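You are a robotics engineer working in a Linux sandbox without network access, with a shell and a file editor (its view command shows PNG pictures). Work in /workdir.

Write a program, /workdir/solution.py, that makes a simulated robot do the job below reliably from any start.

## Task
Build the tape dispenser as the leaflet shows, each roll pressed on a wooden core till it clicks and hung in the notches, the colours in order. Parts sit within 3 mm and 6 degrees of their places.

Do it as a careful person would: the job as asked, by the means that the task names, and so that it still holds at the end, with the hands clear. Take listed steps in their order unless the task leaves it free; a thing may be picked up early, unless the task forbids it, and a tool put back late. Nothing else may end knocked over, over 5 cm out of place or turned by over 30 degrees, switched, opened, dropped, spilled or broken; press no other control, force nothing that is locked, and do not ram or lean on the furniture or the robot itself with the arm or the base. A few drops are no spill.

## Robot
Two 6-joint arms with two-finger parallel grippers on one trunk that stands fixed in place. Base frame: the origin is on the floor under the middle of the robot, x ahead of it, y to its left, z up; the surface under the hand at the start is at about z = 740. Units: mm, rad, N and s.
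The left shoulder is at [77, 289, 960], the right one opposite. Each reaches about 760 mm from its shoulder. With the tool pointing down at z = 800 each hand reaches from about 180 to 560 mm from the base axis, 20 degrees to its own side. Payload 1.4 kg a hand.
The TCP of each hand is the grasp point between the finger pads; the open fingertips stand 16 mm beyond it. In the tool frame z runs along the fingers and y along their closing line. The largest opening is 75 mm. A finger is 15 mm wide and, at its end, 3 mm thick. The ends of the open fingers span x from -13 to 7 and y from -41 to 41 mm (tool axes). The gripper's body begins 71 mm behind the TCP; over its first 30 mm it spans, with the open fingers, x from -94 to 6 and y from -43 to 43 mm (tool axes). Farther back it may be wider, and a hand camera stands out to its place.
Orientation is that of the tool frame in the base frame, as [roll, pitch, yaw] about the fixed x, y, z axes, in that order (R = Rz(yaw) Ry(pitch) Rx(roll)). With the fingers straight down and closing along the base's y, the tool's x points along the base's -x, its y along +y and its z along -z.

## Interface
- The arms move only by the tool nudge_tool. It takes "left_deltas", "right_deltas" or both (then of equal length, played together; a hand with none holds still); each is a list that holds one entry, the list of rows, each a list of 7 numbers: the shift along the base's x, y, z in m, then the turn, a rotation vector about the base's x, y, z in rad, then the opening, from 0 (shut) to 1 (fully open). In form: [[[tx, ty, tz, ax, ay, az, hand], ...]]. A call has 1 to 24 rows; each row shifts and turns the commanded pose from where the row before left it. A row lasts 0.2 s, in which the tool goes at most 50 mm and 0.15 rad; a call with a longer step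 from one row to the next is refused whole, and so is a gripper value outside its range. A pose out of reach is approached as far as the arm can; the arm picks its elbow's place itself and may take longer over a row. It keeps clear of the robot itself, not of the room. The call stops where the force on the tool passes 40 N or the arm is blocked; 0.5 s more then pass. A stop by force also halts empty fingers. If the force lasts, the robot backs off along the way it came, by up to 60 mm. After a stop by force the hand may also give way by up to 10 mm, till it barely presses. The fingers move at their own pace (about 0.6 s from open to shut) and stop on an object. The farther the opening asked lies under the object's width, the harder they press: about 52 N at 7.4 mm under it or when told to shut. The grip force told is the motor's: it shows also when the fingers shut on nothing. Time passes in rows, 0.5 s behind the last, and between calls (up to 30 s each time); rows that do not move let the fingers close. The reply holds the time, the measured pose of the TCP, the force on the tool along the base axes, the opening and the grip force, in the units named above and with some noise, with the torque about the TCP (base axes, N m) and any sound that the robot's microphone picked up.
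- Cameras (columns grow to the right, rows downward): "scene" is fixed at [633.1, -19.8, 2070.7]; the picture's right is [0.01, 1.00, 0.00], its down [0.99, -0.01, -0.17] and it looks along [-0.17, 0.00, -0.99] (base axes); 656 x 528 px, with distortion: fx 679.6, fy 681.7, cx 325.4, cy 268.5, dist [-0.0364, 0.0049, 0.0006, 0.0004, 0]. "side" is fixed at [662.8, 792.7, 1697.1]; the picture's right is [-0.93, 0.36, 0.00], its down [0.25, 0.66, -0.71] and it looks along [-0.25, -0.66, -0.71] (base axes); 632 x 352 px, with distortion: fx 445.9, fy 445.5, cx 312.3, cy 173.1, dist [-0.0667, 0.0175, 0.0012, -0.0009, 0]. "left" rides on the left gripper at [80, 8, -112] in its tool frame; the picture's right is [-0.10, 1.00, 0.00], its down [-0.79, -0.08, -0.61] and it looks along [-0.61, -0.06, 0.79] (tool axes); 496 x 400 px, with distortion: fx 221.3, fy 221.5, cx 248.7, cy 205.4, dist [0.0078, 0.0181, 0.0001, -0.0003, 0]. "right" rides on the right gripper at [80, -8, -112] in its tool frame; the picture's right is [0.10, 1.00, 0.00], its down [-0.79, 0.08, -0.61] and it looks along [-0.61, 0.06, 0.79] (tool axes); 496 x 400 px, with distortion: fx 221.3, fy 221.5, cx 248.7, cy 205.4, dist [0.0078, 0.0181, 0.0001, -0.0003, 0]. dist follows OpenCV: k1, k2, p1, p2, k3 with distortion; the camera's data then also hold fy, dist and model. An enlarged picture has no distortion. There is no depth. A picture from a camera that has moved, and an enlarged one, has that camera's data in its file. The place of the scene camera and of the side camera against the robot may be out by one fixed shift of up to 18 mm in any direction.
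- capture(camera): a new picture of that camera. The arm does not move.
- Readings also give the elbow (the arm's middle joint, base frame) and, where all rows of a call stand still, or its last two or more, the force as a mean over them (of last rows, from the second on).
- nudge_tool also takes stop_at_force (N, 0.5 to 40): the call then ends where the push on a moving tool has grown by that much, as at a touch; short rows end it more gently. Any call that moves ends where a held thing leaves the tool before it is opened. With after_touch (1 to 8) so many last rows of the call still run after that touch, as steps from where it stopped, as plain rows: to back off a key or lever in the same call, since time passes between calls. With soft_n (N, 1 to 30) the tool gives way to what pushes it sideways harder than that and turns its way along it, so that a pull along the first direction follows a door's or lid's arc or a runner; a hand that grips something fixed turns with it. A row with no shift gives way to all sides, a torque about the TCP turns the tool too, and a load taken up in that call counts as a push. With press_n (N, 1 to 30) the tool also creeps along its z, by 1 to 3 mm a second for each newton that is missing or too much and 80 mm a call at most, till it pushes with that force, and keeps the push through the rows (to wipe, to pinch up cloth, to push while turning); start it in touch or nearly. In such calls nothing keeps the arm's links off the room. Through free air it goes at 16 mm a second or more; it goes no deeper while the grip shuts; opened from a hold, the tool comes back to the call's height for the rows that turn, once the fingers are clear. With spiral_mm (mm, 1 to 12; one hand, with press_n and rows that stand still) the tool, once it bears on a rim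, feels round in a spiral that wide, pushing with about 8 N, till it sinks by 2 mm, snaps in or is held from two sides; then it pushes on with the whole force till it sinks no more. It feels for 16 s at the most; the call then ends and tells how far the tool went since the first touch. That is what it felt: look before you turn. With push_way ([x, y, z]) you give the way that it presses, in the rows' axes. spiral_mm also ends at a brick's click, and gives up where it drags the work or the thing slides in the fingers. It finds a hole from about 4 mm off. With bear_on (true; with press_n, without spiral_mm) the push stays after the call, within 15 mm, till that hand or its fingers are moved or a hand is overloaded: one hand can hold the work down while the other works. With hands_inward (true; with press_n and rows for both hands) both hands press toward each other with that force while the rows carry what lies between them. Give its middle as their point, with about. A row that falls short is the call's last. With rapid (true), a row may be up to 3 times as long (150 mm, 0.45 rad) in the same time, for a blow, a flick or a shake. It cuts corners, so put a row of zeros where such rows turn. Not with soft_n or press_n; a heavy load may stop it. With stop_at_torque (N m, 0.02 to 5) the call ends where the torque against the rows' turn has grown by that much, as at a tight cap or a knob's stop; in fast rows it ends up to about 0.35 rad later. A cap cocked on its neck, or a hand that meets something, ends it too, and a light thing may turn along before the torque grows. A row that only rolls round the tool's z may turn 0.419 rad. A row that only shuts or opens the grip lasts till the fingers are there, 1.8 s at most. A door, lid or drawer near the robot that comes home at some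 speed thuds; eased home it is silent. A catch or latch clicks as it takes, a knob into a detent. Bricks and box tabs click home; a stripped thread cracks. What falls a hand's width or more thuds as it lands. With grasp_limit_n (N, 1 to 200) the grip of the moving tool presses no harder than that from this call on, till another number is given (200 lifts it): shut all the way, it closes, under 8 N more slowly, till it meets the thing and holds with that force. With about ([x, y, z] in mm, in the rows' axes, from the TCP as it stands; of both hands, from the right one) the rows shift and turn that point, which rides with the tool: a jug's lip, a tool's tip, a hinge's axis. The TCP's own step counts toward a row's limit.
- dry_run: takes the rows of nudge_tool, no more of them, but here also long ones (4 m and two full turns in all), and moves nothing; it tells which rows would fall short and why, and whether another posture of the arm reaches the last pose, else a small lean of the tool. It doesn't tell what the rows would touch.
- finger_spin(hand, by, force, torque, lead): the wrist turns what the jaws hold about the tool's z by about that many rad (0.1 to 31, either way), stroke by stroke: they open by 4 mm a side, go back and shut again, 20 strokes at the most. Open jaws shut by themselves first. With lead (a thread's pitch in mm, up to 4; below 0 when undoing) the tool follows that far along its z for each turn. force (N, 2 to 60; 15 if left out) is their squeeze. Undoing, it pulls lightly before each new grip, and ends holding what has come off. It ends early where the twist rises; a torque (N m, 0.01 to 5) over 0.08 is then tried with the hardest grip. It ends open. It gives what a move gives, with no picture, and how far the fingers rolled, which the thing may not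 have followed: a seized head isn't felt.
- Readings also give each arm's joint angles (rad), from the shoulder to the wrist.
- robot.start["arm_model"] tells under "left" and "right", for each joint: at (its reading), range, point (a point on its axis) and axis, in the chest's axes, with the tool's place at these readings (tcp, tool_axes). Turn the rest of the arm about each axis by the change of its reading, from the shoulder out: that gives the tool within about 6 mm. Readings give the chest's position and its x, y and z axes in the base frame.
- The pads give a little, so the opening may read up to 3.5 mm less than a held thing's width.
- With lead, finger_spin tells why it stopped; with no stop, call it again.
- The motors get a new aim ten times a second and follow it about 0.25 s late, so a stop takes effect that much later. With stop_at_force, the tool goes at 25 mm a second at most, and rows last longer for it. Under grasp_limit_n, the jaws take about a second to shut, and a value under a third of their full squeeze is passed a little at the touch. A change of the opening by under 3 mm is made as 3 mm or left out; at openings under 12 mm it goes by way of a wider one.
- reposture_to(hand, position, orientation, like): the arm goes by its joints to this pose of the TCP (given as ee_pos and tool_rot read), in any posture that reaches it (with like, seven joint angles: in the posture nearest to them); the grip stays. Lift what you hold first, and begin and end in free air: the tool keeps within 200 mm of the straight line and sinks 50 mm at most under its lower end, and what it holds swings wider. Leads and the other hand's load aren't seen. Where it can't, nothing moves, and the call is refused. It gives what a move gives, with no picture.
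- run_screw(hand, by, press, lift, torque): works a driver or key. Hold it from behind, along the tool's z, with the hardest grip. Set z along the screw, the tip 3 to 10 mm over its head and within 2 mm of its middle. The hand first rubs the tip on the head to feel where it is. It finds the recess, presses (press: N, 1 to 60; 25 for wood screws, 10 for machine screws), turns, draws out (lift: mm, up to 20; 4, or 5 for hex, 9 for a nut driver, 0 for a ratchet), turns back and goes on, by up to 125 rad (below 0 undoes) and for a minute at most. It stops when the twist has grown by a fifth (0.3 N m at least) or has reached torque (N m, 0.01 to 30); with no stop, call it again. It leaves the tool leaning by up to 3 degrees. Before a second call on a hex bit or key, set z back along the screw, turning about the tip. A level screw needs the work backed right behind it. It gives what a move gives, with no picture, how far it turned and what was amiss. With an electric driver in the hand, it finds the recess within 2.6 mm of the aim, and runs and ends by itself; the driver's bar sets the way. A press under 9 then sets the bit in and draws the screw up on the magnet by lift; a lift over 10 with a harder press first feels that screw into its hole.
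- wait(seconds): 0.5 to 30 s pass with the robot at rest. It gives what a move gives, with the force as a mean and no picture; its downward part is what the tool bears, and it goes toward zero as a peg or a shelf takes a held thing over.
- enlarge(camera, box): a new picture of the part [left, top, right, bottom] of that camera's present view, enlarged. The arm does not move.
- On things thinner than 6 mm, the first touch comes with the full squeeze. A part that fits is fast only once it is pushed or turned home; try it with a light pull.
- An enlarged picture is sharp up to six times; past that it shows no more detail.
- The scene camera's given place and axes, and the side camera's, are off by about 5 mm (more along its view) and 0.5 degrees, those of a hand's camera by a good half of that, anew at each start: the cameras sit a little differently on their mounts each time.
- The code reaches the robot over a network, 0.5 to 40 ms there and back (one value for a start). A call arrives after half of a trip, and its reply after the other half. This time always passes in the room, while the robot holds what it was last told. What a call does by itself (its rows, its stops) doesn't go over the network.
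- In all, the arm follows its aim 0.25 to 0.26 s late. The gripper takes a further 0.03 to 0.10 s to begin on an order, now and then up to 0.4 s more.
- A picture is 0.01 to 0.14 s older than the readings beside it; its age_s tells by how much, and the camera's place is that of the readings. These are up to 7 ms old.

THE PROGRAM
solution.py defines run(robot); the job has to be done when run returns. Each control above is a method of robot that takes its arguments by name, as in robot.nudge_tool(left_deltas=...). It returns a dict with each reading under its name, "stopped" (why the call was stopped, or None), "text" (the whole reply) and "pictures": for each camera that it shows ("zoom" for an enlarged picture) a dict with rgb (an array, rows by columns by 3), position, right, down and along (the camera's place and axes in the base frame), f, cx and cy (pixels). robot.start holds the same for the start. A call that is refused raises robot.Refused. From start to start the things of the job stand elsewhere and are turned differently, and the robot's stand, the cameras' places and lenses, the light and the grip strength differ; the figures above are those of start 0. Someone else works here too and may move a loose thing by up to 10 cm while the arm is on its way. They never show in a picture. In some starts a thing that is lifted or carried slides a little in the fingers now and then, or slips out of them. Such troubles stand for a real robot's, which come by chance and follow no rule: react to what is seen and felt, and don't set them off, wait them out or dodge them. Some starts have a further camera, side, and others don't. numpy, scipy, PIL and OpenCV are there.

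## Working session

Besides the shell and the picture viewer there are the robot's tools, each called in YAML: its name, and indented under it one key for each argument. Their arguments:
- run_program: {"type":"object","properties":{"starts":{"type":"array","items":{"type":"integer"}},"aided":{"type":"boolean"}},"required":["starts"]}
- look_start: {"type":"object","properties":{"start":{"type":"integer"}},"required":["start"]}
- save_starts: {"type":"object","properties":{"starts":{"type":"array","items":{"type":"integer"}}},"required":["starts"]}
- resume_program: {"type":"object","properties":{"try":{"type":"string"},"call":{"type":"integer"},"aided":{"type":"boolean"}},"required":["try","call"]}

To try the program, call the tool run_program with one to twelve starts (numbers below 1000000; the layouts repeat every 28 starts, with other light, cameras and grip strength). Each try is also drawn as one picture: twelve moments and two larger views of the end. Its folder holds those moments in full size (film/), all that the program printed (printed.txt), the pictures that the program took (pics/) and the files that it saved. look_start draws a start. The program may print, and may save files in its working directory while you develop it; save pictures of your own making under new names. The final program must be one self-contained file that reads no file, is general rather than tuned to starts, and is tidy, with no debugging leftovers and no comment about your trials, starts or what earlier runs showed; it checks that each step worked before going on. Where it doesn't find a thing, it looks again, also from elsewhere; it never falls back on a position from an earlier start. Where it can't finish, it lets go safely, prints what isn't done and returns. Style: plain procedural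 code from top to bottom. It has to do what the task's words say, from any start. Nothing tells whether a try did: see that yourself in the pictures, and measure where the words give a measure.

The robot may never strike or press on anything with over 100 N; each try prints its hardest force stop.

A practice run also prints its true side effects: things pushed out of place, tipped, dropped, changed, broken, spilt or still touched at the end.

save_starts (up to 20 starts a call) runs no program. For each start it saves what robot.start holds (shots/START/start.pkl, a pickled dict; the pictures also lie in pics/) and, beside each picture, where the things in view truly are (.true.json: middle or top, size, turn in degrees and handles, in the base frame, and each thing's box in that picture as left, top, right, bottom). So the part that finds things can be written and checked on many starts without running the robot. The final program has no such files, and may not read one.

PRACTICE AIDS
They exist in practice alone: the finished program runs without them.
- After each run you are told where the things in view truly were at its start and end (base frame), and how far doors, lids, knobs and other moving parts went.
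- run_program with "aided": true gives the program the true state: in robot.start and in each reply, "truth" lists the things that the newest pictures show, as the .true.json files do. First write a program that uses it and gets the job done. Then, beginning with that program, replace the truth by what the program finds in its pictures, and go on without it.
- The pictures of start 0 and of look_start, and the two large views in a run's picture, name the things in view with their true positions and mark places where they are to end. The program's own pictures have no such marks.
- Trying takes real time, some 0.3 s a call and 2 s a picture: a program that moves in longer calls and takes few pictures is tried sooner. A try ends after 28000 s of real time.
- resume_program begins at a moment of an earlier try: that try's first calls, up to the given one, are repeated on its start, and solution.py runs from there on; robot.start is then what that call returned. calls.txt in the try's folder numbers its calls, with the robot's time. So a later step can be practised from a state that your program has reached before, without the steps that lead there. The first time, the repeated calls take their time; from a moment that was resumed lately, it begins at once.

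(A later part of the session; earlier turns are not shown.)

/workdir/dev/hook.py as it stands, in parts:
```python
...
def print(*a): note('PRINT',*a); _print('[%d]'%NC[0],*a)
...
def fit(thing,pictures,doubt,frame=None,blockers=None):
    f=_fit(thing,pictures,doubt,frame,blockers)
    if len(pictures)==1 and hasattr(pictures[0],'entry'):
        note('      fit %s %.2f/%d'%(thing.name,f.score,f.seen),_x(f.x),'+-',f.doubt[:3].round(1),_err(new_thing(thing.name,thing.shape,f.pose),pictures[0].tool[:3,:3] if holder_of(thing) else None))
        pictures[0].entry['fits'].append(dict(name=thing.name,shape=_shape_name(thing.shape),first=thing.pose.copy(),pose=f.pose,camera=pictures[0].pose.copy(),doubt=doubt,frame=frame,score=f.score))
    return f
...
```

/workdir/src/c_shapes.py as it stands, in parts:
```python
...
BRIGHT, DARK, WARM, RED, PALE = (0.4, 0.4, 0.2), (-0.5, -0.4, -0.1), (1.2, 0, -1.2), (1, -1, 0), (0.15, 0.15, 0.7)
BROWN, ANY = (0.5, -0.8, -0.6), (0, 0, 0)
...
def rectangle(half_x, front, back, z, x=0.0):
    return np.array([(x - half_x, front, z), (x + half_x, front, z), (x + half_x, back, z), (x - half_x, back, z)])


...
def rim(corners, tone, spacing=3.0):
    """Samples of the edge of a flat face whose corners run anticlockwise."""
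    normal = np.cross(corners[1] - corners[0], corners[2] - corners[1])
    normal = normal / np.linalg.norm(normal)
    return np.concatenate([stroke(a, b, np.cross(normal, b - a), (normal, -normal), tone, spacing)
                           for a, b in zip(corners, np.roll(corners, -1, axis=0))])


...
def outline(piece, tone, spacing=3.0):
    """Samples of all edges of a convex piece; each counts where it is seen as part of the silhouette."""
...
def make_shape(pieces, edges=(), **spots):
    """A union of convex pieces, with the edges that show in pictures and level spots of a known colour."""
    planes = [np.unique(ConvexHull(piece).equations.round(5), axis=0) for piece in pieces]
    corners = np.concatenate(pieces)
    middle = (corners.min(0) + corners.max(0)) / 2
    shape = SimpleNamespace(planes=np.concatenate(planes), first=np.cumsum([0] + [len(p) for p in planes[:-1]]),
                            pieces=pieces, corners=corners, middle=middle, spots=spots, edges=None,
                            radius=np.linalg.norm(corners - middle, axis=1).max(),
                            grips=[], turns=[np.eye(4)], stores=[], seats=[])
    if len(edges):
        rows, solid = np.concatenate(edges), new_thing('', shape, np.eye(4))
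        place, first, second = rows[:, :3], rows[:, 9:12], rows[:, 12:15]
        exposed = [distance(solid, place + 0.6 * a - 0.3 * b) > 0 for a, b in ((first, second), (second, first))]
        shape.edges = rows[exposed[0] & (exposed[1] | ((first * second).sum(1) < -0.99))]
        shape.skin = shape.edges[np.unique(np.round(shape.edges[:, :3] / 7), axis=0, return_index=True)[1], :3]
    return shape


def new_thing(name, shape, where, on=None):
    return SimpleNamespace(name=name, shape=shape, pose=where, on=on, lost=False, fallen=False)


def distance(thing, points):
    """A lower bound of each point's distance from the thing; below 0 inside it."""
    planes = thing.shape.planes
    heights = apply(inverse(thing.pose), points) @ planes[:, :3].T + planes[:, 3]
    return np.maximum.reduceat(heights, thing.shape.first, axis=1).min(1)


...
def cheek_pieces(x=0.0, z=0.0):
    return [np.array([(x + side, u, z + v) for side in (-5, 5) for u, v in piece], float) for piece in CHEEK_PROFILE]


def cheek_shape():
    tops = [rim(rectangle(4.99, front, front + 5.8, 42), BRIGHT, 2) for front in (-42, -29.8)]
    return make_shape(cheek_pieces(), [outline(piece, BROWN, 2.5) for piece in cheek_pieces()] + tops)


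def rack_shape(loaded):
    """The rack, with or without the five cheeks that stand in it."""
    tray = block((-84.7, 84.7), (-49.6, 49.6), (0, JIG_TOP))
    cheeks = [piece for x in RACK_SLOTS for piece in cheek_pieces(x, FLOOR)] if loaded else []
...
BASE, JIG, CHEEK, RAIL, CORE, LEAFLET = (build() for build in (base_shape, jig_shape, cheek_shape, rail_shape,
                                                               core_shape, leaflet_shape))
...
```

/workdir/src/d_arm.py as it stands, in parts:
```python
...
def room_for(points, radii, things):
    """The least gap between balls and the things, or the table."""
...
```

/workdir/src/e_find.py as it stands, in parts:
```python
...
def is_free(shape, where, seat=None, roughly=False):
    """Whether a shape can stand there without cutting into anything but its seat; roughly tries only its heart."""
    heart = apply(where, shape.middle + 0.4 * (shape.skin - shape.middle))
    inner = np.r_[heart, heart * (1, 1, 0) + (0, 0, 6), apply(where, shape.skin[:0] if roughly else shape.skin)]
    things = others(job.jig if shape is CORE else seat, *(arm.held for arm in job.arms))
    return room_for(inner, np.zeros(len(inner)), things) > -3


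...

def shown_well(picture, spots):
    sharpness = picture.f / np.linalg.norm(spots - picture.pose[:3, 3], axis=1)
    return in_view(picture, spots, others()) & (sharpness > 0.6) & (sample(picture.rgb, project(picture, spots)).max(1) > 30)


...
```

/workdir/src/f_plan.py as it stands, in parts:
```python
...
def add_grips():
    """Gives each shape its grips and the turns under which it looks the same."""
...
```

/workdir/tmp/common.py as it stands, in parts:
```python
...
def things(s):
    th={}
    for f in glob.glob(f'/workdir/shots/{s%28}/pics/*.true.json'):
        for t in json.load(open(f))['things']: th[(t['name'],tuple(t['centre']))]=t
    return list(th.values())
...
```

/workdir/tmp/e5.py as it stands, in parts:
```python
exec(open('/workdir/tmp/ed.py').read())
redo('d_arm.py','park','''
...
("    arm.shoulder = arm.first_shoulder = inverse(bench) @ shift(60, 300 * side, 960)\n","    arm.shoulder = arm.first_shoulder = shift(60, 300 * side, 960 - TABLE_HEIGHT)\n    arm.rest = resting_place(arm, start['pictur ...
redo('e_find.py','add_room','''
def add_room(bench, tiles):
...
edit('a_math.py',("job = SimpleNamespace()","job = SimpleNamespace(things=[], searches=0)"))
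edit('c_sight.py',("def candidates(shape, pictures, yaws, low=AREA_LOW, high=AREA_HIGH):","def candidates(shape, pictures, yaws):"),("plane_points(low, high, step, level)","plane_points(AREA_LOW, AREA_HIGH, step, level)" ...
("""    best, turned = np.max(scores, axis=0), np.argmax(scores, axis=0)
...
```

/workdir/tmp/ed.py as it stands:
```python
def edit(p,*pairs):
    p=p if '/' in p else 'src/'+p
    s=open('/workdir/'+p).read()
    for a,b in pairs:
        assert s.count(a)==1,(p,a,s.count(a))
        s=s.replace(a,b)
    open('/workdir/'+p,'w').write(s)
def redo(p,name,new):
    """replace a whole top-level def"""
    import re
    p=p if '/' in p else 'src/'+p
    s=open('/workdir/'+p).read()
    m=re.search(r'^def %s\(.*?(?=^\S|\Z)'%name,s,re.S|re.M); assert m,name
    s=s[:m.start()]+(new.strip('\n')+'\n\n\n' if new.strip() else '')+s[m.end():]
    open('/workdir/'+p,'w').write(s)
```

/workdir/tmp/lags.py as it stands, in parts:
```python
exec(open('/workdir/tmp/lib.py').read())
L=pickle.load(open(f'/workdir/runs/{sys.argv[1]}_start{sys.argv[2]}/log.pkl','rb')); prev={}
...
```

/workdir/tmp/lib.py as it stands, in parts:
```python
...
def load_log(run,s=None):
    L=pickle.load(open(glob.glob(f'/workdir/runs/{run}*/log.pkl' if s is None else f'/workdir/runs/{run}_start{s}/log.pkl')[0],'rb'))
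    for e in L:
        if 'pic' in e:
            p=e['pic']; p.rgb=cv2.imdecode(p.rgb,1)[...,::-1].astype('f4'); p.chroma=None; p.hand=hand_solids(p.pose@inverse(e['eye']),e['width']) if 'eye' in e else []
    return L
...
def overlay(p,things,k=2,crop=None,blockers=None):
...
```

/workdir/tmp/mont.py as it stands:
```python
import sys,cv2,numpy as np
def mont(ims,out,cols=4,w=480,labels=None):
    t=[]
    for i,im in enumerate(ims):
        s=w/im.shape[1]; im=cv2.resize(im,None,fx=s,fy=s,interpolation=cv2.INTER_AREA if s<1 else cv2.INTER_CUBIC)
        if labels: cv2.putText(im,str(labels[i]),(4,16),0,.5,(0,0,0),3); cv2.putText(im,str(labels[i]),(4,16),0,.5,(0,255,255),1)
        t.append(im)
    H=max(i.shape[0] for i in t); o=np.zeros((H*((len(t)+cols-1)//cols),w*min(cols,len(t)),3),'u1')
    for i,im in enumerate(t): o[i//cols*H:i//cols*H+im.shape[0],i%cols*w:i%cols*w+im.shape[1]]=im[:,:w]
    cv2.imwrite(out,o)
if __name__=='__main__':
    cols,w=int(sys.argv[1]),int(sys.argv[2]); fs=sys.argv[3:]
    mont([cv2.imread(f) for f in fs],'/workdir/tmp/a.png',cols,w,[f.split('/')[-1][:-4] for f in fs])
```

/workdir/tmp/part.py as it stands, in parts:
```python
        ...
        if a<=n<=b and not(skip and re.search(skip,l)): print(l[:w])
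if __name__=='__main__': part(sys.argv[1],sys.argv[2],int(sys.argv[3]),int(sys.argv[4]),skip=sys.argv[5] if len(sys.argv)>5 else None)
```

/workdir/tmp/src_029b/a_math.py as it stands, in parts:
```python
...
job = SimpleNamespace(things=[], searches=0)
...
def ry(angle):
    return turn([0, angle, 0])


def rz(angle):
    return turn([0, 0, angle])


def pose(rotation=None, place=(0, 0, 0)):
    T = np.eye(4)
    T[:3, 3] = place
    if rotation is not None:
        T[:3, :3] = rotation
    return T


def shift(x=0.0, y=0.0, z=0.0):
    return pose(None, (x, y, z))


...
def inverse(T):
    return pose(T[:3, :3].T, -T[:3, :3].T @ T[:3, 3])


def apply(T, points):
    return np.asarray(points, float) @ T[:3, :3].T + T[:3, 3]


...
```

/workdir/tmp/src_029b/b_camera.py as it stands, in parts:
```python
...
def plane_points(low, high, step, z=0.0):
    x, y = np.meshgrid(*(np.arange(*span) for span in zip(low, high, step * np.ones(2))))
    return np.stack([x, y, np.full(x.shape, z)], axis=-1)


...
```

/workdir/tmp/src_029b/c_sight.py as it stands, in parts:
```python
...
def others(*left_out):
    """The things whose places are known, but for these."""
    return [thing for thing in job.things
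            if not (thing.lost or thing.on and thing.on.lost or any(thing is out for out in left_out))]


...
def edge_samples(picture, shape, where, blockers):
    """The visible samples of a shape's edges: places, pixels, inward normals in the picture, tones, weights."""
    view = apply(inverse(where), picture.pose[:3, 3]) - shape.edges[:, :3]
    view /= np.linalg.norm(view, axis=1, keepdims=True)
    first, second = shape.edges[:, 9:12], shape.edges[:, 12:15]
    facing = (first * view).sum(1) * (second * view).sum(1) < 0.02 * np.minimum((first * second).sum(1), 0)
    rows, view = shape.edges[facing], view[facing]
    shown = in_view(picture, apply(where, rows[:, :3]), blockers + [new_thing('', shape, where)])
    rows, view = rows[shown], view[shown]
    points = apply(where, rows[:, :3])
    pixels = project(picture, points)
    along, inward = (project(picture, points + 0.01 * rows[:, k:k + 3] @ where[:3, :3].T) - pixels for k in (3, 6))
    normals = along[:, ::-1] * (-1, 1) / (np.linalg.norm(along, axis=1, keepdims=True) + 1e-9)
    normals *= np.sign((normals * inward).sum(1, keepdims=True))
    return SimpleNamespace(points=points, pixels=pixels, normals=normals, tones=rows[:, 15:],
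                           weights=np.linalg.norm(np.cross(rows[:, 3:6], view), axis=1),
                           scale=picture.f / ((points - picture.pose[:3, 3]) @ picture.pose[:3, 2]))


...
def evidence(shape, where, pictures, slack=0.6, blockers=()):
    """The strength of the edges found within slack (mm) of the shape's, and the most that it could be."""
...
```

View /workdir/tmp/a.png

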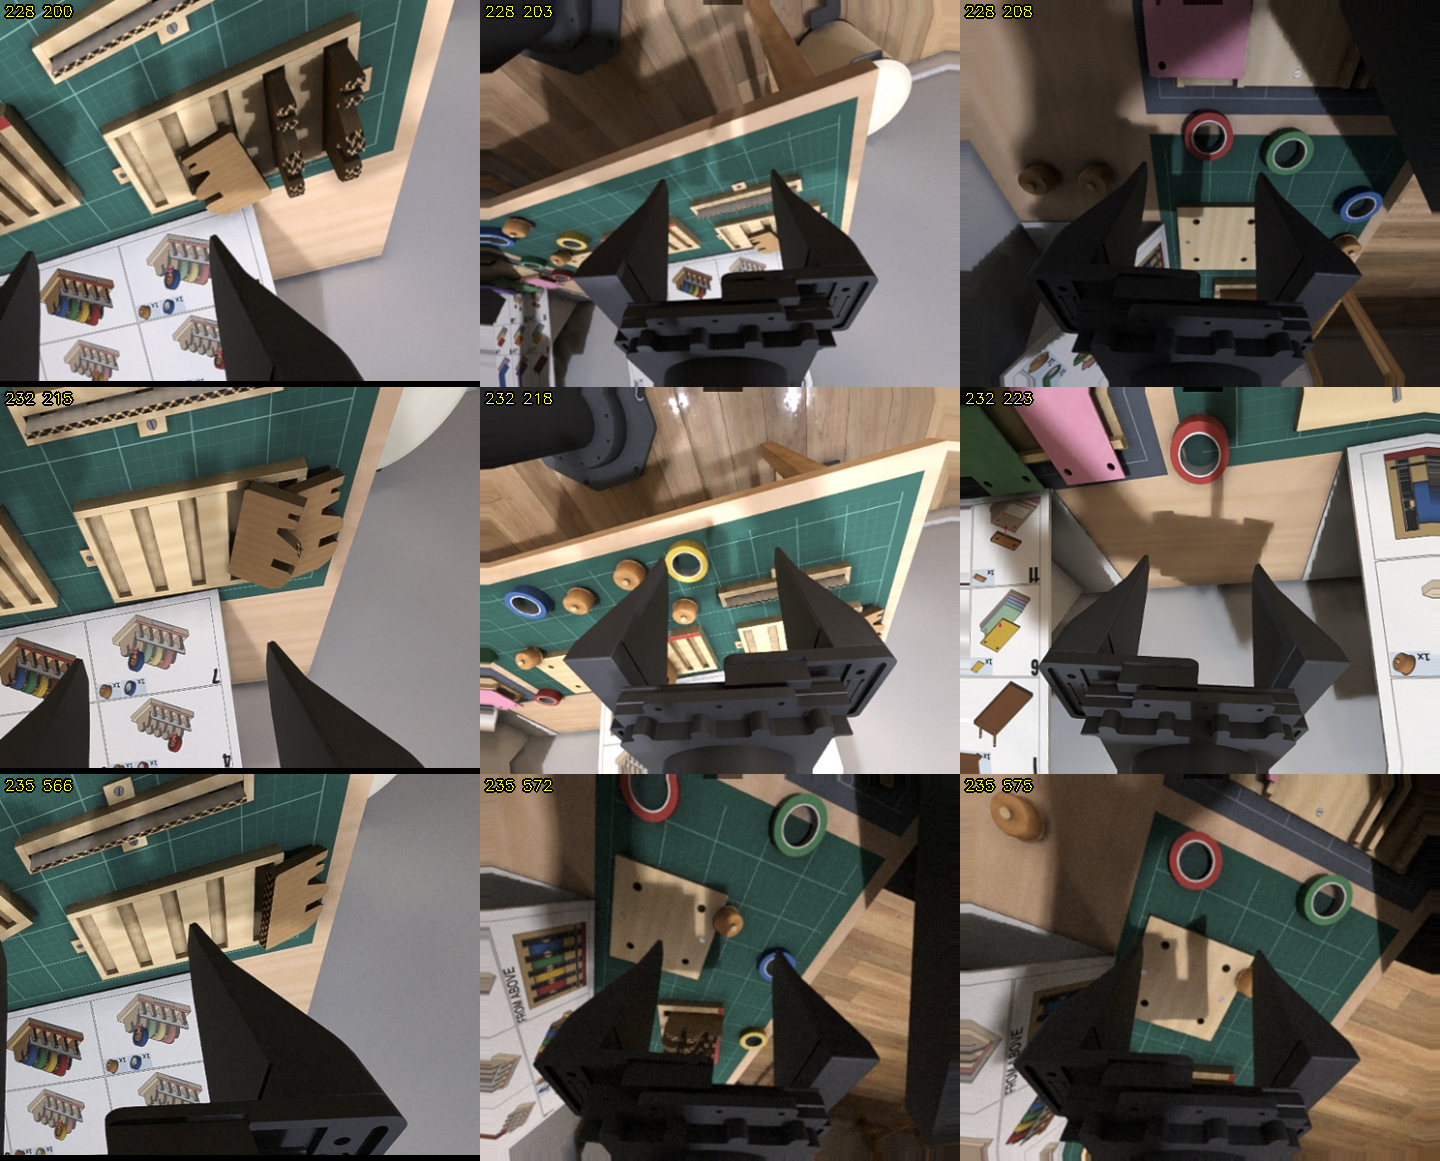

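```bash
cd /workdir; grep -n "def plane_points" -A8 src/b_camera.py; grep -n "^def sample" -A10 src/b_camera.py; grep -n "^AREA\|^MAT_" src/b_camera.py; cat > tmp/fall.py <<'EOF'
exec(open('/workdir/tmp/lib.py').read())
add_grips()
def case(run,s,k=-1):
    L=load_log(run,s); d=[e for e in L if e['kind']=='drop'][k]; se=[e for e in L if e['kind']=='search' and e['n']>d['n']][0]
    job.arms=[]; job.things=[]
    for n,sh,p,lost,fallen,on in se['things']:
        if sh: job.things.append(new_thing(n,eval(sh),p)); job.things[-1].lost=lost; job.things[-1].fallen=fallen
    th=[t for t in job.things if t.fallen][0]
    S=[e for e in L if e['kind']=='sight' and e['pic'].n>d['n']][:30]
    mid=apply(th.pose,th.shape.middle); best=None
    for e in S:
        for q in (e['truth']['things'] if isinstance(e['truth'],dict) else e['truth']):
            if th.name.replace(' roll',' tape') in q['name']:
                c=apply(inverse(e['bench']),q['centre'])
                if all(np.linalg.norm(apply(t.pose,t.shape.middle)-c)>4 for t in others() if t.shape is th.shape) and (best is None or np.linalg.norm((c-mid)[:2])<np.linalg.norm((best[0]-mid)[:2])): best=(c,q.get('tilt'))
    return th,[e['pic'] for e in S],best
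CASES=[('032',228),('032',232),('032',235)]+[('033',s) for s in range(237,243)]
if __name__=='__main__':
  for c in CASES:
    th,P,tr=case(*c); mid=apply(th.pose,th.shape.middle); spots=plane_points(mid[:2]-40,mid[:2]+41,20,15).reshape(-1,3)
    print(c,th.name,mid,tr,[round(float(shown_well(p,spots).mean()),1) for p in P[:16]])
EOF
python tmp/fall.py
```

```text
50:def plane_points(low, high, step, z=0.0):
51-    x, y = np.meshgrid(*(np.arange(*span) for span in zip(low, high, step * np.ones(2))))
52-    return np.stack([x, y, np.full(x.shape, z)], axis=-1)
53-
54-
55-def mat_mask(picture):
56-    red, green, blue = cv2.split(cv2.GaussianBlur(picture.rgb, (0, 0), 1.2) + 4)
57-    return ((green > 1.2 * red) & (blue > 0.72 * green) & (blue < 1.25 * green)).astype(np.float32)
58-
42:def sample(image, pixels):
43-    """The image's values at any array of pixel places."""
44-    places = np.clip(pixels, -1e4, 1e4).astype(np.float32).reshape(-1, 2)
45-    padded = np.concatenate([places, np.zeros((1024 - len(places) % 1024, 2), np.float32)]).reshape(-1, 1024, 2)
46-    values = cv2.remap(image, padded, None, cv2.INTER_LINEAR).reshape((-1,) + image.shape[2:])
47-    return values[:len(places)].reshape(pixels.shape[:-1] + image.shape[2:])
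48-
49-
50-def plane_points(low, high, step, z=0.0):
51-    x, y = np.meshgrid(*(np.arange(*span) for span in zip(low, high, step * np.ones(2))))
52-    return np.stack([x, y, np.full(x.shape, z)], axis=-1)
4:MAT_LOW, MAT_HIGH = np.array([-15.0, -25.0]), np.array([655.0, 265.0])
5:AREA_LOW, AREA_HIGH = np.array([-60.0, -60.0]), np.array([720.0, 450.0])
('032', 228) cheek [108.7  179.3   73.13] (array([122.37, 209.33,  18.  ]), 90) [0.8, 0.1, 0.0, 0.0, 0.7, 0.0, 0.0, 0.8, 0.0, 0.0, 0.0, 0.8, 0.2, 0.0, 0.0, 0.0]
('032', 232) cheek [ 76.   175.3   66.85] (array([ 50.17, 175.46,  27.  ]), 62) [0.8, 0.0, 0.0, 0.0, 0.2, 0.0, 0.0, 0.6, 0.0, 0.8, 0.0, 0.0, 0.0, 0.8, 0.2, 0.0]
('032', 235) cheek [ 35.99 180.91  83.93] (array([ 12.57, 181.  ,  14.  ]), 110) [0.8, 0.0, 0.0, 0.9, 0.5, 0.0, 0.2, 0.0, 0.0, 0.0, 0.5, 0.0, 0.0, 0.0, 0.0, 0.9]
('033', 237) red roll [456.25 216.73  67.28] (array([416.75, 224.29,  15.  ]), 20) [1.0, 0.0, 0.6, 0.0, 0.0, 0.9, 0.0, 0.2, 0.6, 0.0, 0.0, 0.4, 0.3, 0.7, 0.0, 0.0]
('033', 238) green roll [532.32 143.92  58.54] (array([528.37, 155.52,  26.  ]), 17) [0.9, 0.0, 0.0, 0.0, 1.0, 0.0, 0.5, 0.0, 0.0, 0.0, 1.0, 0.6, 0.0, 0.9, 0.0, 0.0]
('033', 239) green roll [454.23 143.69  58.67] (array([489.19, 143.53,  26.  ]), 17) [1.0, 0.0, 0.8, 0.4, 0.7, 0.2, 0.0, 0.3, 0.5, 0.8, 0.0, 0.8, 0.0, 1.0, 0.1, 0.3]
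('033', 240) yellow roll [457.29 143.62  64.72] (array([464.7 , 147.29,  26.  ]), 17) [0.6, 0.0, 0.0, 0.6, 0.0, 0.2, 0.0, 0.5, 0.6, 0.0, 0.0, 0.0, 0.4, 0.0, 0.0, 0.8]
('033', 241) green roll [533.26 143.5   59.23] (array([507.98, 166.5 ,  26.  ]), 17) [1.0, 0.0, 0.0, 0.0, 0.0, 1.0, 1.0, 0.0, 0.0, 0.0, 1.0, 0.3, 0.0, 0.0, 0.0, 1.0]
('033', 242) red roll [458.19 143.54  58.34] (array([428.97, 151.08,  25.  ]), 36) [0.8, 0.1, 0.0, 0.1, 0.0, 0.4, 0.2, 0.0, 0.1, 0.0, 0.0, 0.4, 0.0, 0.0, 0.8, 0.3]
```

```bash
cd /workdir; cat > /tmp/e1.py <<'EOF'
exec(open('/workdir/tmp/ed.py').read())
edit('e_find.py',("def shown_well(",'''def tumbled_poses(thing, rng, count=4000):
    """Random poses in which a thing may have come to rest, on whatever lies there, near where it was last seen."""
    shape, middle = thing.shape, apply(thing.pose, thing.shape.middle)[:2]
    ground = plane_points(middle - 160, middle + 160, 2)
    heights = np.zeros(ground.shape[:2])
    for other, z in itertools.product(others(), np.arange(2, 62, 2)):
        if np.linalg.norm(other.pose[:2, 3] - middle) < 160 + other.shape.radius:
            heights = np.maximum(heights, z * (distance(other, ground.reshape(-1, 3) + (0, 0, z - 1)) < 0).reshape(heights.shape))
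    points = np.r_[shape.corners, shape.skin] - shape.middle
    points = points[np.unique(np.round(points / 6), axis=0, return_index=True)[1]]
    spots = np.c_[middle + rng.normal(0, 25, (count, 2)), np.zeros(count)]
    axes, spots[:, 2] = np.tile(thing.pose[:3, :3], (count, 1, 1)), np.inf
    for size in [rng.uniform(0, 1.5, (count, 1)), *np.outer(np.geomspace(0.3, 0.02, 50), (1, 1, 0))]:
        tried = Rotation.from_rotvec(rng.normal(size=(count, 3)) * size).as_matrix() @ axes
        placed = points @ tried.transpose(0, 2, 1)
        cells = np.clip(np.rint((placed[..., :2] + (spots[:, :2] - ground[0, 0, :2])[:, None]) / 2), 0, 159).astype(int)
        height = (heights[cells[..., 1], cells[..., 0]] - placed[..., 2]).max(1)
        lower = height < spots[:, 2]
        axes[lower], spots[lower, 2] = tried[lower], height[lower]
    return [pose(*pair) @ shift(*-shape.middle) for pair in zip(axes, spots)]


def find_fallen(thing, pictures, rng):
    """Looks in close pictures for a lost thing that may lie in any way, and enters it if it is found."""
    def promise(guess):
        found, expected = evidence(thing.shape, guess, pictures, 3, others())
        return found / (expected + 100)

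    fits = [SimpleNamespace(pose=guess) for guess in sorted(tumbled_poses(thing, rng), key=promise, reverse=True)]
    for count, doubt in ((80, (5, 5, 1.5, 0.08, 0.08, 0.15)), (15, (3, 3, 2, 0.1, 0.1, 0.08)), (5, (1, 1, 1, 0.05, 0.05, 0.03))):
        fits = [fit(new_thing('', thing.shape, found.pose), pictures, doubt, shift(*apply(found.pose, thing.shape.middle)), others())
                for found in fits[:count]]
        fits.sort(key=lambda found: -found.score * found.seen / (found.seen + 100))
    return fits


def shown_well('''))
EOF
python /tmp/e1.py; cat > tmp/fall2.py <<'EOF'
__name__='x'; exec(open('/workdir/tmp/fall.py').read())
ims=[]
for c in [CASES[int(i)] for i in sys.argv[1:]]:
    th,P,tr=case(*c); mid=apply(th.pose,th.shape.middle); spots=plane_points(mid[:2]-40,mid[:2]+41,20,15).reshape(-1,3)
    P=[p for p in P if shown_well(p,spots).mean()>.6][:2]; t=time.time()
    F=find_fallen(th,P,np.random.default_rng(0)); print(c,len(P),tr,'%.0f s'%(time.time()-t))
    for f in F[:4]: print('   %.2f/%d'%(f.score,f.seen),apply(f.pose,th.shape.middle)-tr[0],'tilt %.0f'%np.degrees(np.arccos(f.pose[2,2])),is_free(th.shape,f.pose))
    t=new_thing('',th.shape,F[0].pose); ims.append(overlay(P[0],[t],2,t,others()))
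mont(ims,'tmp/a.png' if sys.argv[1]=='0' else 'tmp/b.png',3,400,list(range(len(ims))))
EOF
export OMP_NUM_THREADS=1 OPENBLAS_NUM_THREADS=1; python tmp/fall2.py 0 1 2 > tmp/o1.txt & python tmp/fall2.py 3 4 5 6 7 8 > tmp/o2.txt; wait; cat tmp/o1.txt tmp/o2.txt
```

```text
('032', 228) 2 (array([122.37, 209.33,  18.  ]), 90) 31 s
   0.62/360 [-45.96 -37.78  29.16] tilt 10 False
   0.62/360 [-45.94 -37.44  28.69] tilt 10 False
   0.54/378 [-37.43 -49.46  24.46] tilt 18 False
   0.54/362 [-37.96 -49.66  22.81] tilt 16 False
('032', 232) 2 (array([ 50.17, 175.46,  27.  ]), 62) 31 s
   0.50/460 [  8.6  -19.83  16.62] tilt 48 False
   0.49/435 [  4.73 -21.35   9.55] tilt 51 False
   0.50/394 [  4.68 -14.56   7.35] tilt 52 False
   0.48/460 [  5.01 -24.2   12.31] tilt 48 False
('032', 235) 2 (array([ 12.57, 181.  ,  14.  ]), 110) 30 s
   0.66/381 [ 8.02 -1.1  -1.22] tilt 77 False
   0.67/356 [ 6.95  0.79 -2.77] tilt 76 False
   0.65/395 [ 4.68 -2.68 -0.92] tilt 99 False
   0.64/398 [ 8.59 -2.67 -0.24] tilt 77 False
('033', 237) 2 (array([416.75, 224.29,  15.  ]), 20) 25 s
   0.85/222 [ 0.29 -0.03  0.19] tilt 19 True
   0.85/221 [ 0.29 -0.04  0.2 ] tilt 19 True
   0.85/219 [ 0.36 -0.01  0.14] tilt 20 True
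   0.84/225 [ 0.25 -0.05  0.24] tilt 19 True
('033', 238) 2 (array([528.37, 155.52,  26.  ]), 17) 23 s
   0.75/229 [ 0.35  0.24 -0.21] tilt 18 False
   0.74/230 [ 0.35  0.24 -0.14] tilt 18 False
   0.75/229 [ 0.36  0.29 -0.26] tilt 17 False
   0.74/230 [ 0.33  0.19 -0.09] tilt 18 False
('033', 239) 2 (array([489.19, 143.53,  26.  ]), 17) 24 s
   0.74/271 [0.22 0.22 0.26] tilt 16 False
   0.74/271 [0.23 0.28 0.22] tilt 16 False
   0.74/271 [0.21 0.2  0.31] tilt 16 False
   0.74/272 [0.21 0.19 0.33] tilt 16 False
('033', 240) 2 (array([464.7 , 147.29,  26.  ]), 17) 23 s
   0.81/265 [-0.44 -0.08  0.88] tilt 17 False
   0.81/265 [-0.44 -0.08  0.87] tilt 17 False
   0.81/265 [-0.44 -0.08  0.88] tilt 17 False
   0.81/265 [-0.44 -0.12  0.95] tilt 17 False
('033', 241) 2 (array([507.98, 166.5 ,  26.  ]), 17) 27 s
   0.71/228 [-0.01 -0.5   0.34] tilt 17 False
   0.71/228 [-0.   -0.48  0.33] tilt 17 False
   0.71/228 [-0.01 -0.5   0.36] tilt 17 False
   0.71/228 [-0.   -0.48  0.35] tilt 17 False
('033', 242) 2 (array([428.97, 151.08,  25.  ]), 36) 32 s
   0.71/141 [-0.59  0.56 -1.05] tilt 32 False
   0.70/143 [-0.59  0.58 -1.05] tilt 32 False
   0.71/141 [-0.6   0.58 -1.06] tilt 32 False
   0.70/142 [-0.6   0.65 -1.13] tilt 32 False
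```

```bash
cd /workdir; cat > tmp/fall3.py <<'EOF'
__name__='x'; exec(open('/workdir/tmp/fall.py').read())
ims=[]
ANYC=make_shape(cheek_pieces(),[outline(piece,ANY,2.5) for piece in cheek_pieces()])
for c in [CASES[0],CASES[2]]:
    th,P,tr=case(*c); mid=apply(th.pose,th.shape.middle); spots=plane_points(mid[:2]-40,mid[:2]+41,20,15).reshape(-1,3)
    P=[p for p in P if shown_well(p,spots).mean()>.6][:2]
    G=tumbled_poses(th,np.random.default_rng(0)); tl=np.degrees(np.arccos([g[2,2] for g in G])); print(np.histogram(tl,np.arange(0,181,20))[0])
    for sh in(CHEEK,ANYC):
        F=[fit(new_thing('',sh,pose(rz(y)@ry(s*np.radians(tr[1])),tr[0])@shift(*-CHEEK.middle)),P,(1,1,1,.05,.05,.1),shift(*tr[0]),others()) for y in np.radians(np.arange(-60,61,15)) for s in(1,-1)]
        f=max(F,key=lambda f:f.score); print('%.2f/%d'%(f.score,f.seen),apply(f.pose,CHEEK.middle)-tr[0],f.pose[:3,1])
        d=np.array([np.linalg.norm(apply(g,CHEEK.corners)-apply(f.pose,CHEEK.corners),axis=1).mean() for g in G])
        for slack in(2,4):
            pr=np.array([(lambda a,b:a/(b+100))(*evidence(sh,g,P,slack,others())) for g in G]); rank=np.argsort(np.argsort(-pr)); i=np.argsort(d)[:8]; print(slack,d[i].round(),rank[i])
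        t=new_thing('',sh,f.pose); ims+=[overlay(p,[t],2,t,others()) for p in P]
mont(ims,'tmp/a.png',4,380,list(range(len(ims))))
EOF
python tmp/fall3.py
```

```text
[ 693  455  474  443 1475  205  135   76   44]
0.58/202 [ 0.42 -1.21 -0.68] [-0.25  0.97  0.05]
2 [4. 5. 7. 7. 8. 8. 9. 9.] [  24   12  156  235 1362  620  284 1260]
4 [4. 5. 7. 7. 8. 8. 9. 9.] [  19   50  212  219 1482  952  633 1100]
0.79/230 [ 0.68 -0.11  0.41] [-0.22  0.98 -0.01]
2 [3. 5. 6. 7. 8. 8. 8. 9.] [   1    4  178   45  331 1609   19  590]
4 [3. 5. 6. 7. 8. 8. 8. 9.] [  25   23  352  147  548 2046  109  646]
[ 554  209  255  686 2016  202   27   13   38]
0.63/382 [-0.76  0.23  0.63] [0.05 1.   0.03]
2 [ 8.  8.  9.  9.  9. 12. 12. 12.] [ 43   1  90  68  63 356  20 166]
4 [ 8.  8.  9.  9.  9. 12. 12. 12.] [ 48   9 101  45  78 525  28 265]
0.82/351 [ 0.01 -0.4  -0.17] [0.05 1.   0.02]
2 [ 7.  7.  8.  8. 10. 10. 11. 11.] [  0  10  23  42  70  13 209 441]
4 [ 7.  7.  8.  8. 10. 10. 11. 11.] [  1  13  32  41  71   2 239 246]
```

View /workdir/tmp/a.png

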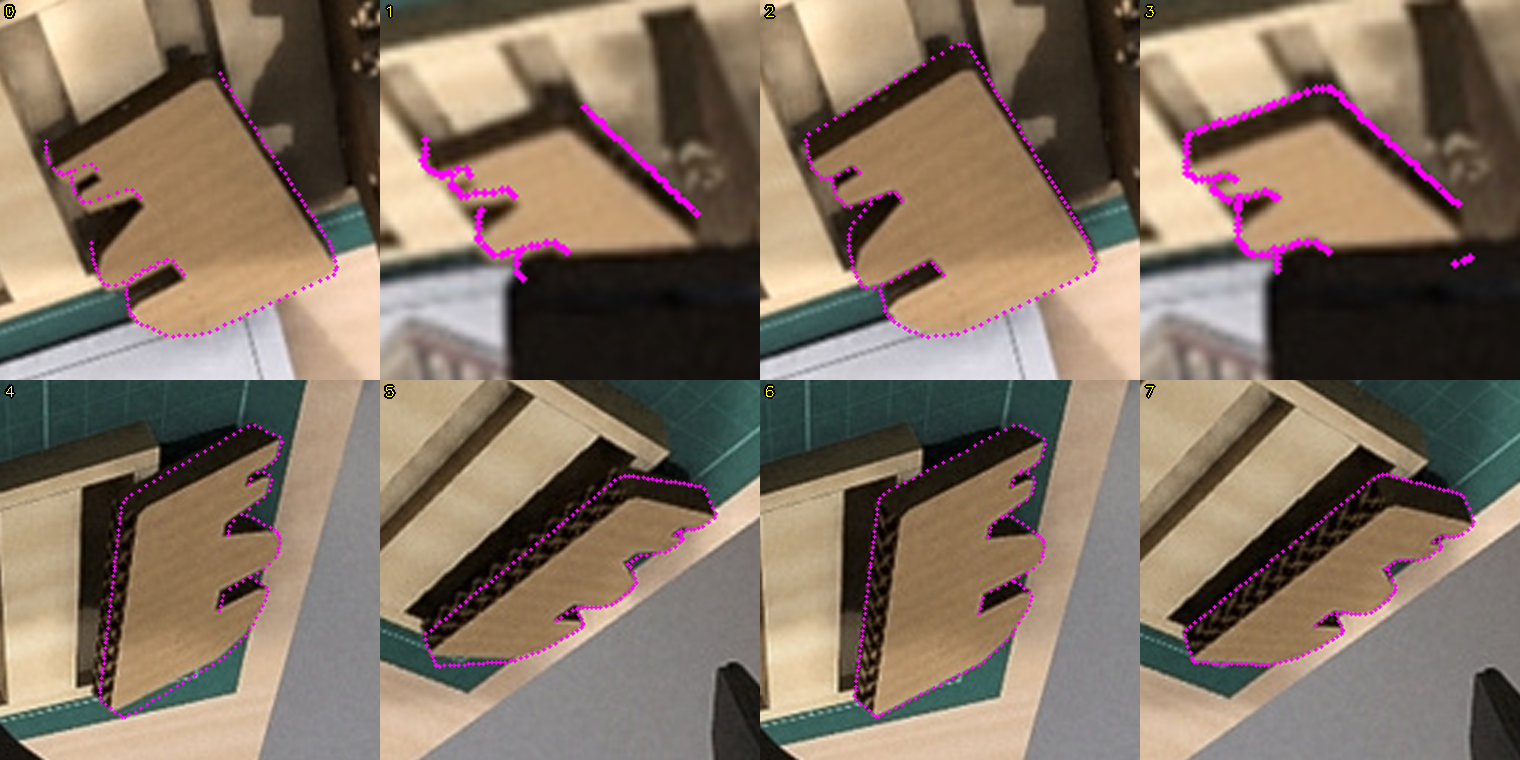

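```bash
cd /workdir; cat > /tmp/e1.py <<'EOF'
exec(open('/workdir/tmp/ed.py').read())
redo('c_shapes.py','cheek_shape','''def cheek_shape():
    """Standing, a cheek shows as a brown outline; lying, by the rims of its faces."""
    tops = [rim(rectangle(4.99, front, front + 5.8, 42), BRIGHT, 2) for front in (-42, -29.8)]
    shape = make_shape(cheek_pieces(), [outline(piece, BROWN, 2.5) for piece in cheek_pieces()] + tops)
    shape.edges_lying = shape.edges[np.abs(shape.edges[:, 3]) < 0.1]
    shape.edges_lying[:, 9:] = 1, 0, 0, -1, 0, 0, *ANY
    return shape
''')
edit('c_shapes.py',("        shape.edges = rows[exposed[0]","        shape.edges = shape.edges_lying = rows[exposed[0]"))
edit('c_sight.py',("""    view = apply(inverse(where), picture.pose[:3, 3]) - shape.edges[:, :3]
    view /= np.linalg.norm(view, axis=1, keepdims=True)
    first, second = shape.edges[:, 9:12], shape.edges[:, 12:15]
""","""    rows = shape.edges if abs(where[2, 0]) < 0.6 else shape.edges_lying
    view = apply(inverse(where), picture.pose[:3, 3]) - rows[:, :3]
    view /= np.linalg.norm(view, axis=1, keepdims=True)
    first, second = rows[:, 9:12], rows[:, 12:15]
"""),("rows, view = shape.edges[facing], view[facing]","rows, view = rows[facing], view[facing]"))
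edit('e_find.py',("""        fits.sort(key=lambda found: -found.score * found.seen / (found.seen + 100))
""","""        fits = [found for found in fits if room_for(apply(found.pose, thing.shape.skin), 0 * thing.shape.skin[:, 0], others()) > -4]
        fits.sort(key=lambda found: -found.score * found.seen / (found.seen + 100))
"""),("pictures, 3, others())","pictures, 2.5, others())"))
EOF
python /tmp/e1.py; export OMP_NUM_THREADS=1 OPENBLAS_NUM_THREADS=1; sed -i 's/>.6\]\[:2\]/>.6][:3]/; s/for f in F\[:4\]/for f in F[:5:2]/' tmp/fall2.py; python tmp/fall2.py 0 1 2 > tmp/o1.txt & python tmp/fall2.py 4 7 8 > tmp/o2.txt; wait; cat tmp/o1.txt tmp/o2.txt
```

```text
('032', 228) 3 (array([122.37, 209.33,  18.  ]), 90) 52 s
   0.83/478 [ 0.3   0.33 -0.25] tilt 90 False
   0.83/478 [ 0.28  0.34 -0.27] tilt 90 False
   0.83/478 [ 0.28  0.34 -0.27] tilt 90 False
('032', 232) 3 (array([ 50.17, 175.46,  27.  ]), 62) 49 s
   0.63/892 [ 21.15 -31.15  11.84] tilt 56 False
   0.60/816 [ -4.51 -35.07   8.01] tilt 98 False
('032', 235) 3 (array([ 12.57, 181.  ,  14.  ]), 110) 45 s
   0.85/594 [ 0.06  0.04 -0.76] tilt 110 True
   0.85/594 [ 0.06  0.04 -0.76] tilt 110 True
   0.85/594 [ 0.07  0.03 -0.75] tilt 110 True
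('033', 238) 3 (array([528.37, 155.52,  26.  ]), 17) 36 s
   0.74/297 [-0.06 -0.27  0.35] tilt 16 False
   0.73/297 [-0.09 -0.32  0.43] tilt 16 False
   0.73/297 [-0.04 -0.31  0.43] tilt 16 False
('033', 241) 3 (array([507.98, 166.5 ,  26.  ]), 17) 34 s
   0.73/335 [ 0.11 -0.48  0.31] tilt 17 False
   0.73/335 [ 0.1  -0.49  0.34] tilt 17 False
   0.73/335 [ 0.1  -0.47  0.34] tilt 17 False
('033', 242) 2 (array([428.97, 151.08,  25.  ]), 36) 26 s
   0.71/141 [-0.59  0.56 -1.05] tilt 32 False
   0.71/141 [-0.59  0.67 -1.16] tilt 32 False
   0.70/142 [-0.58  0.6  -1.1 ] tilt 32 False
```

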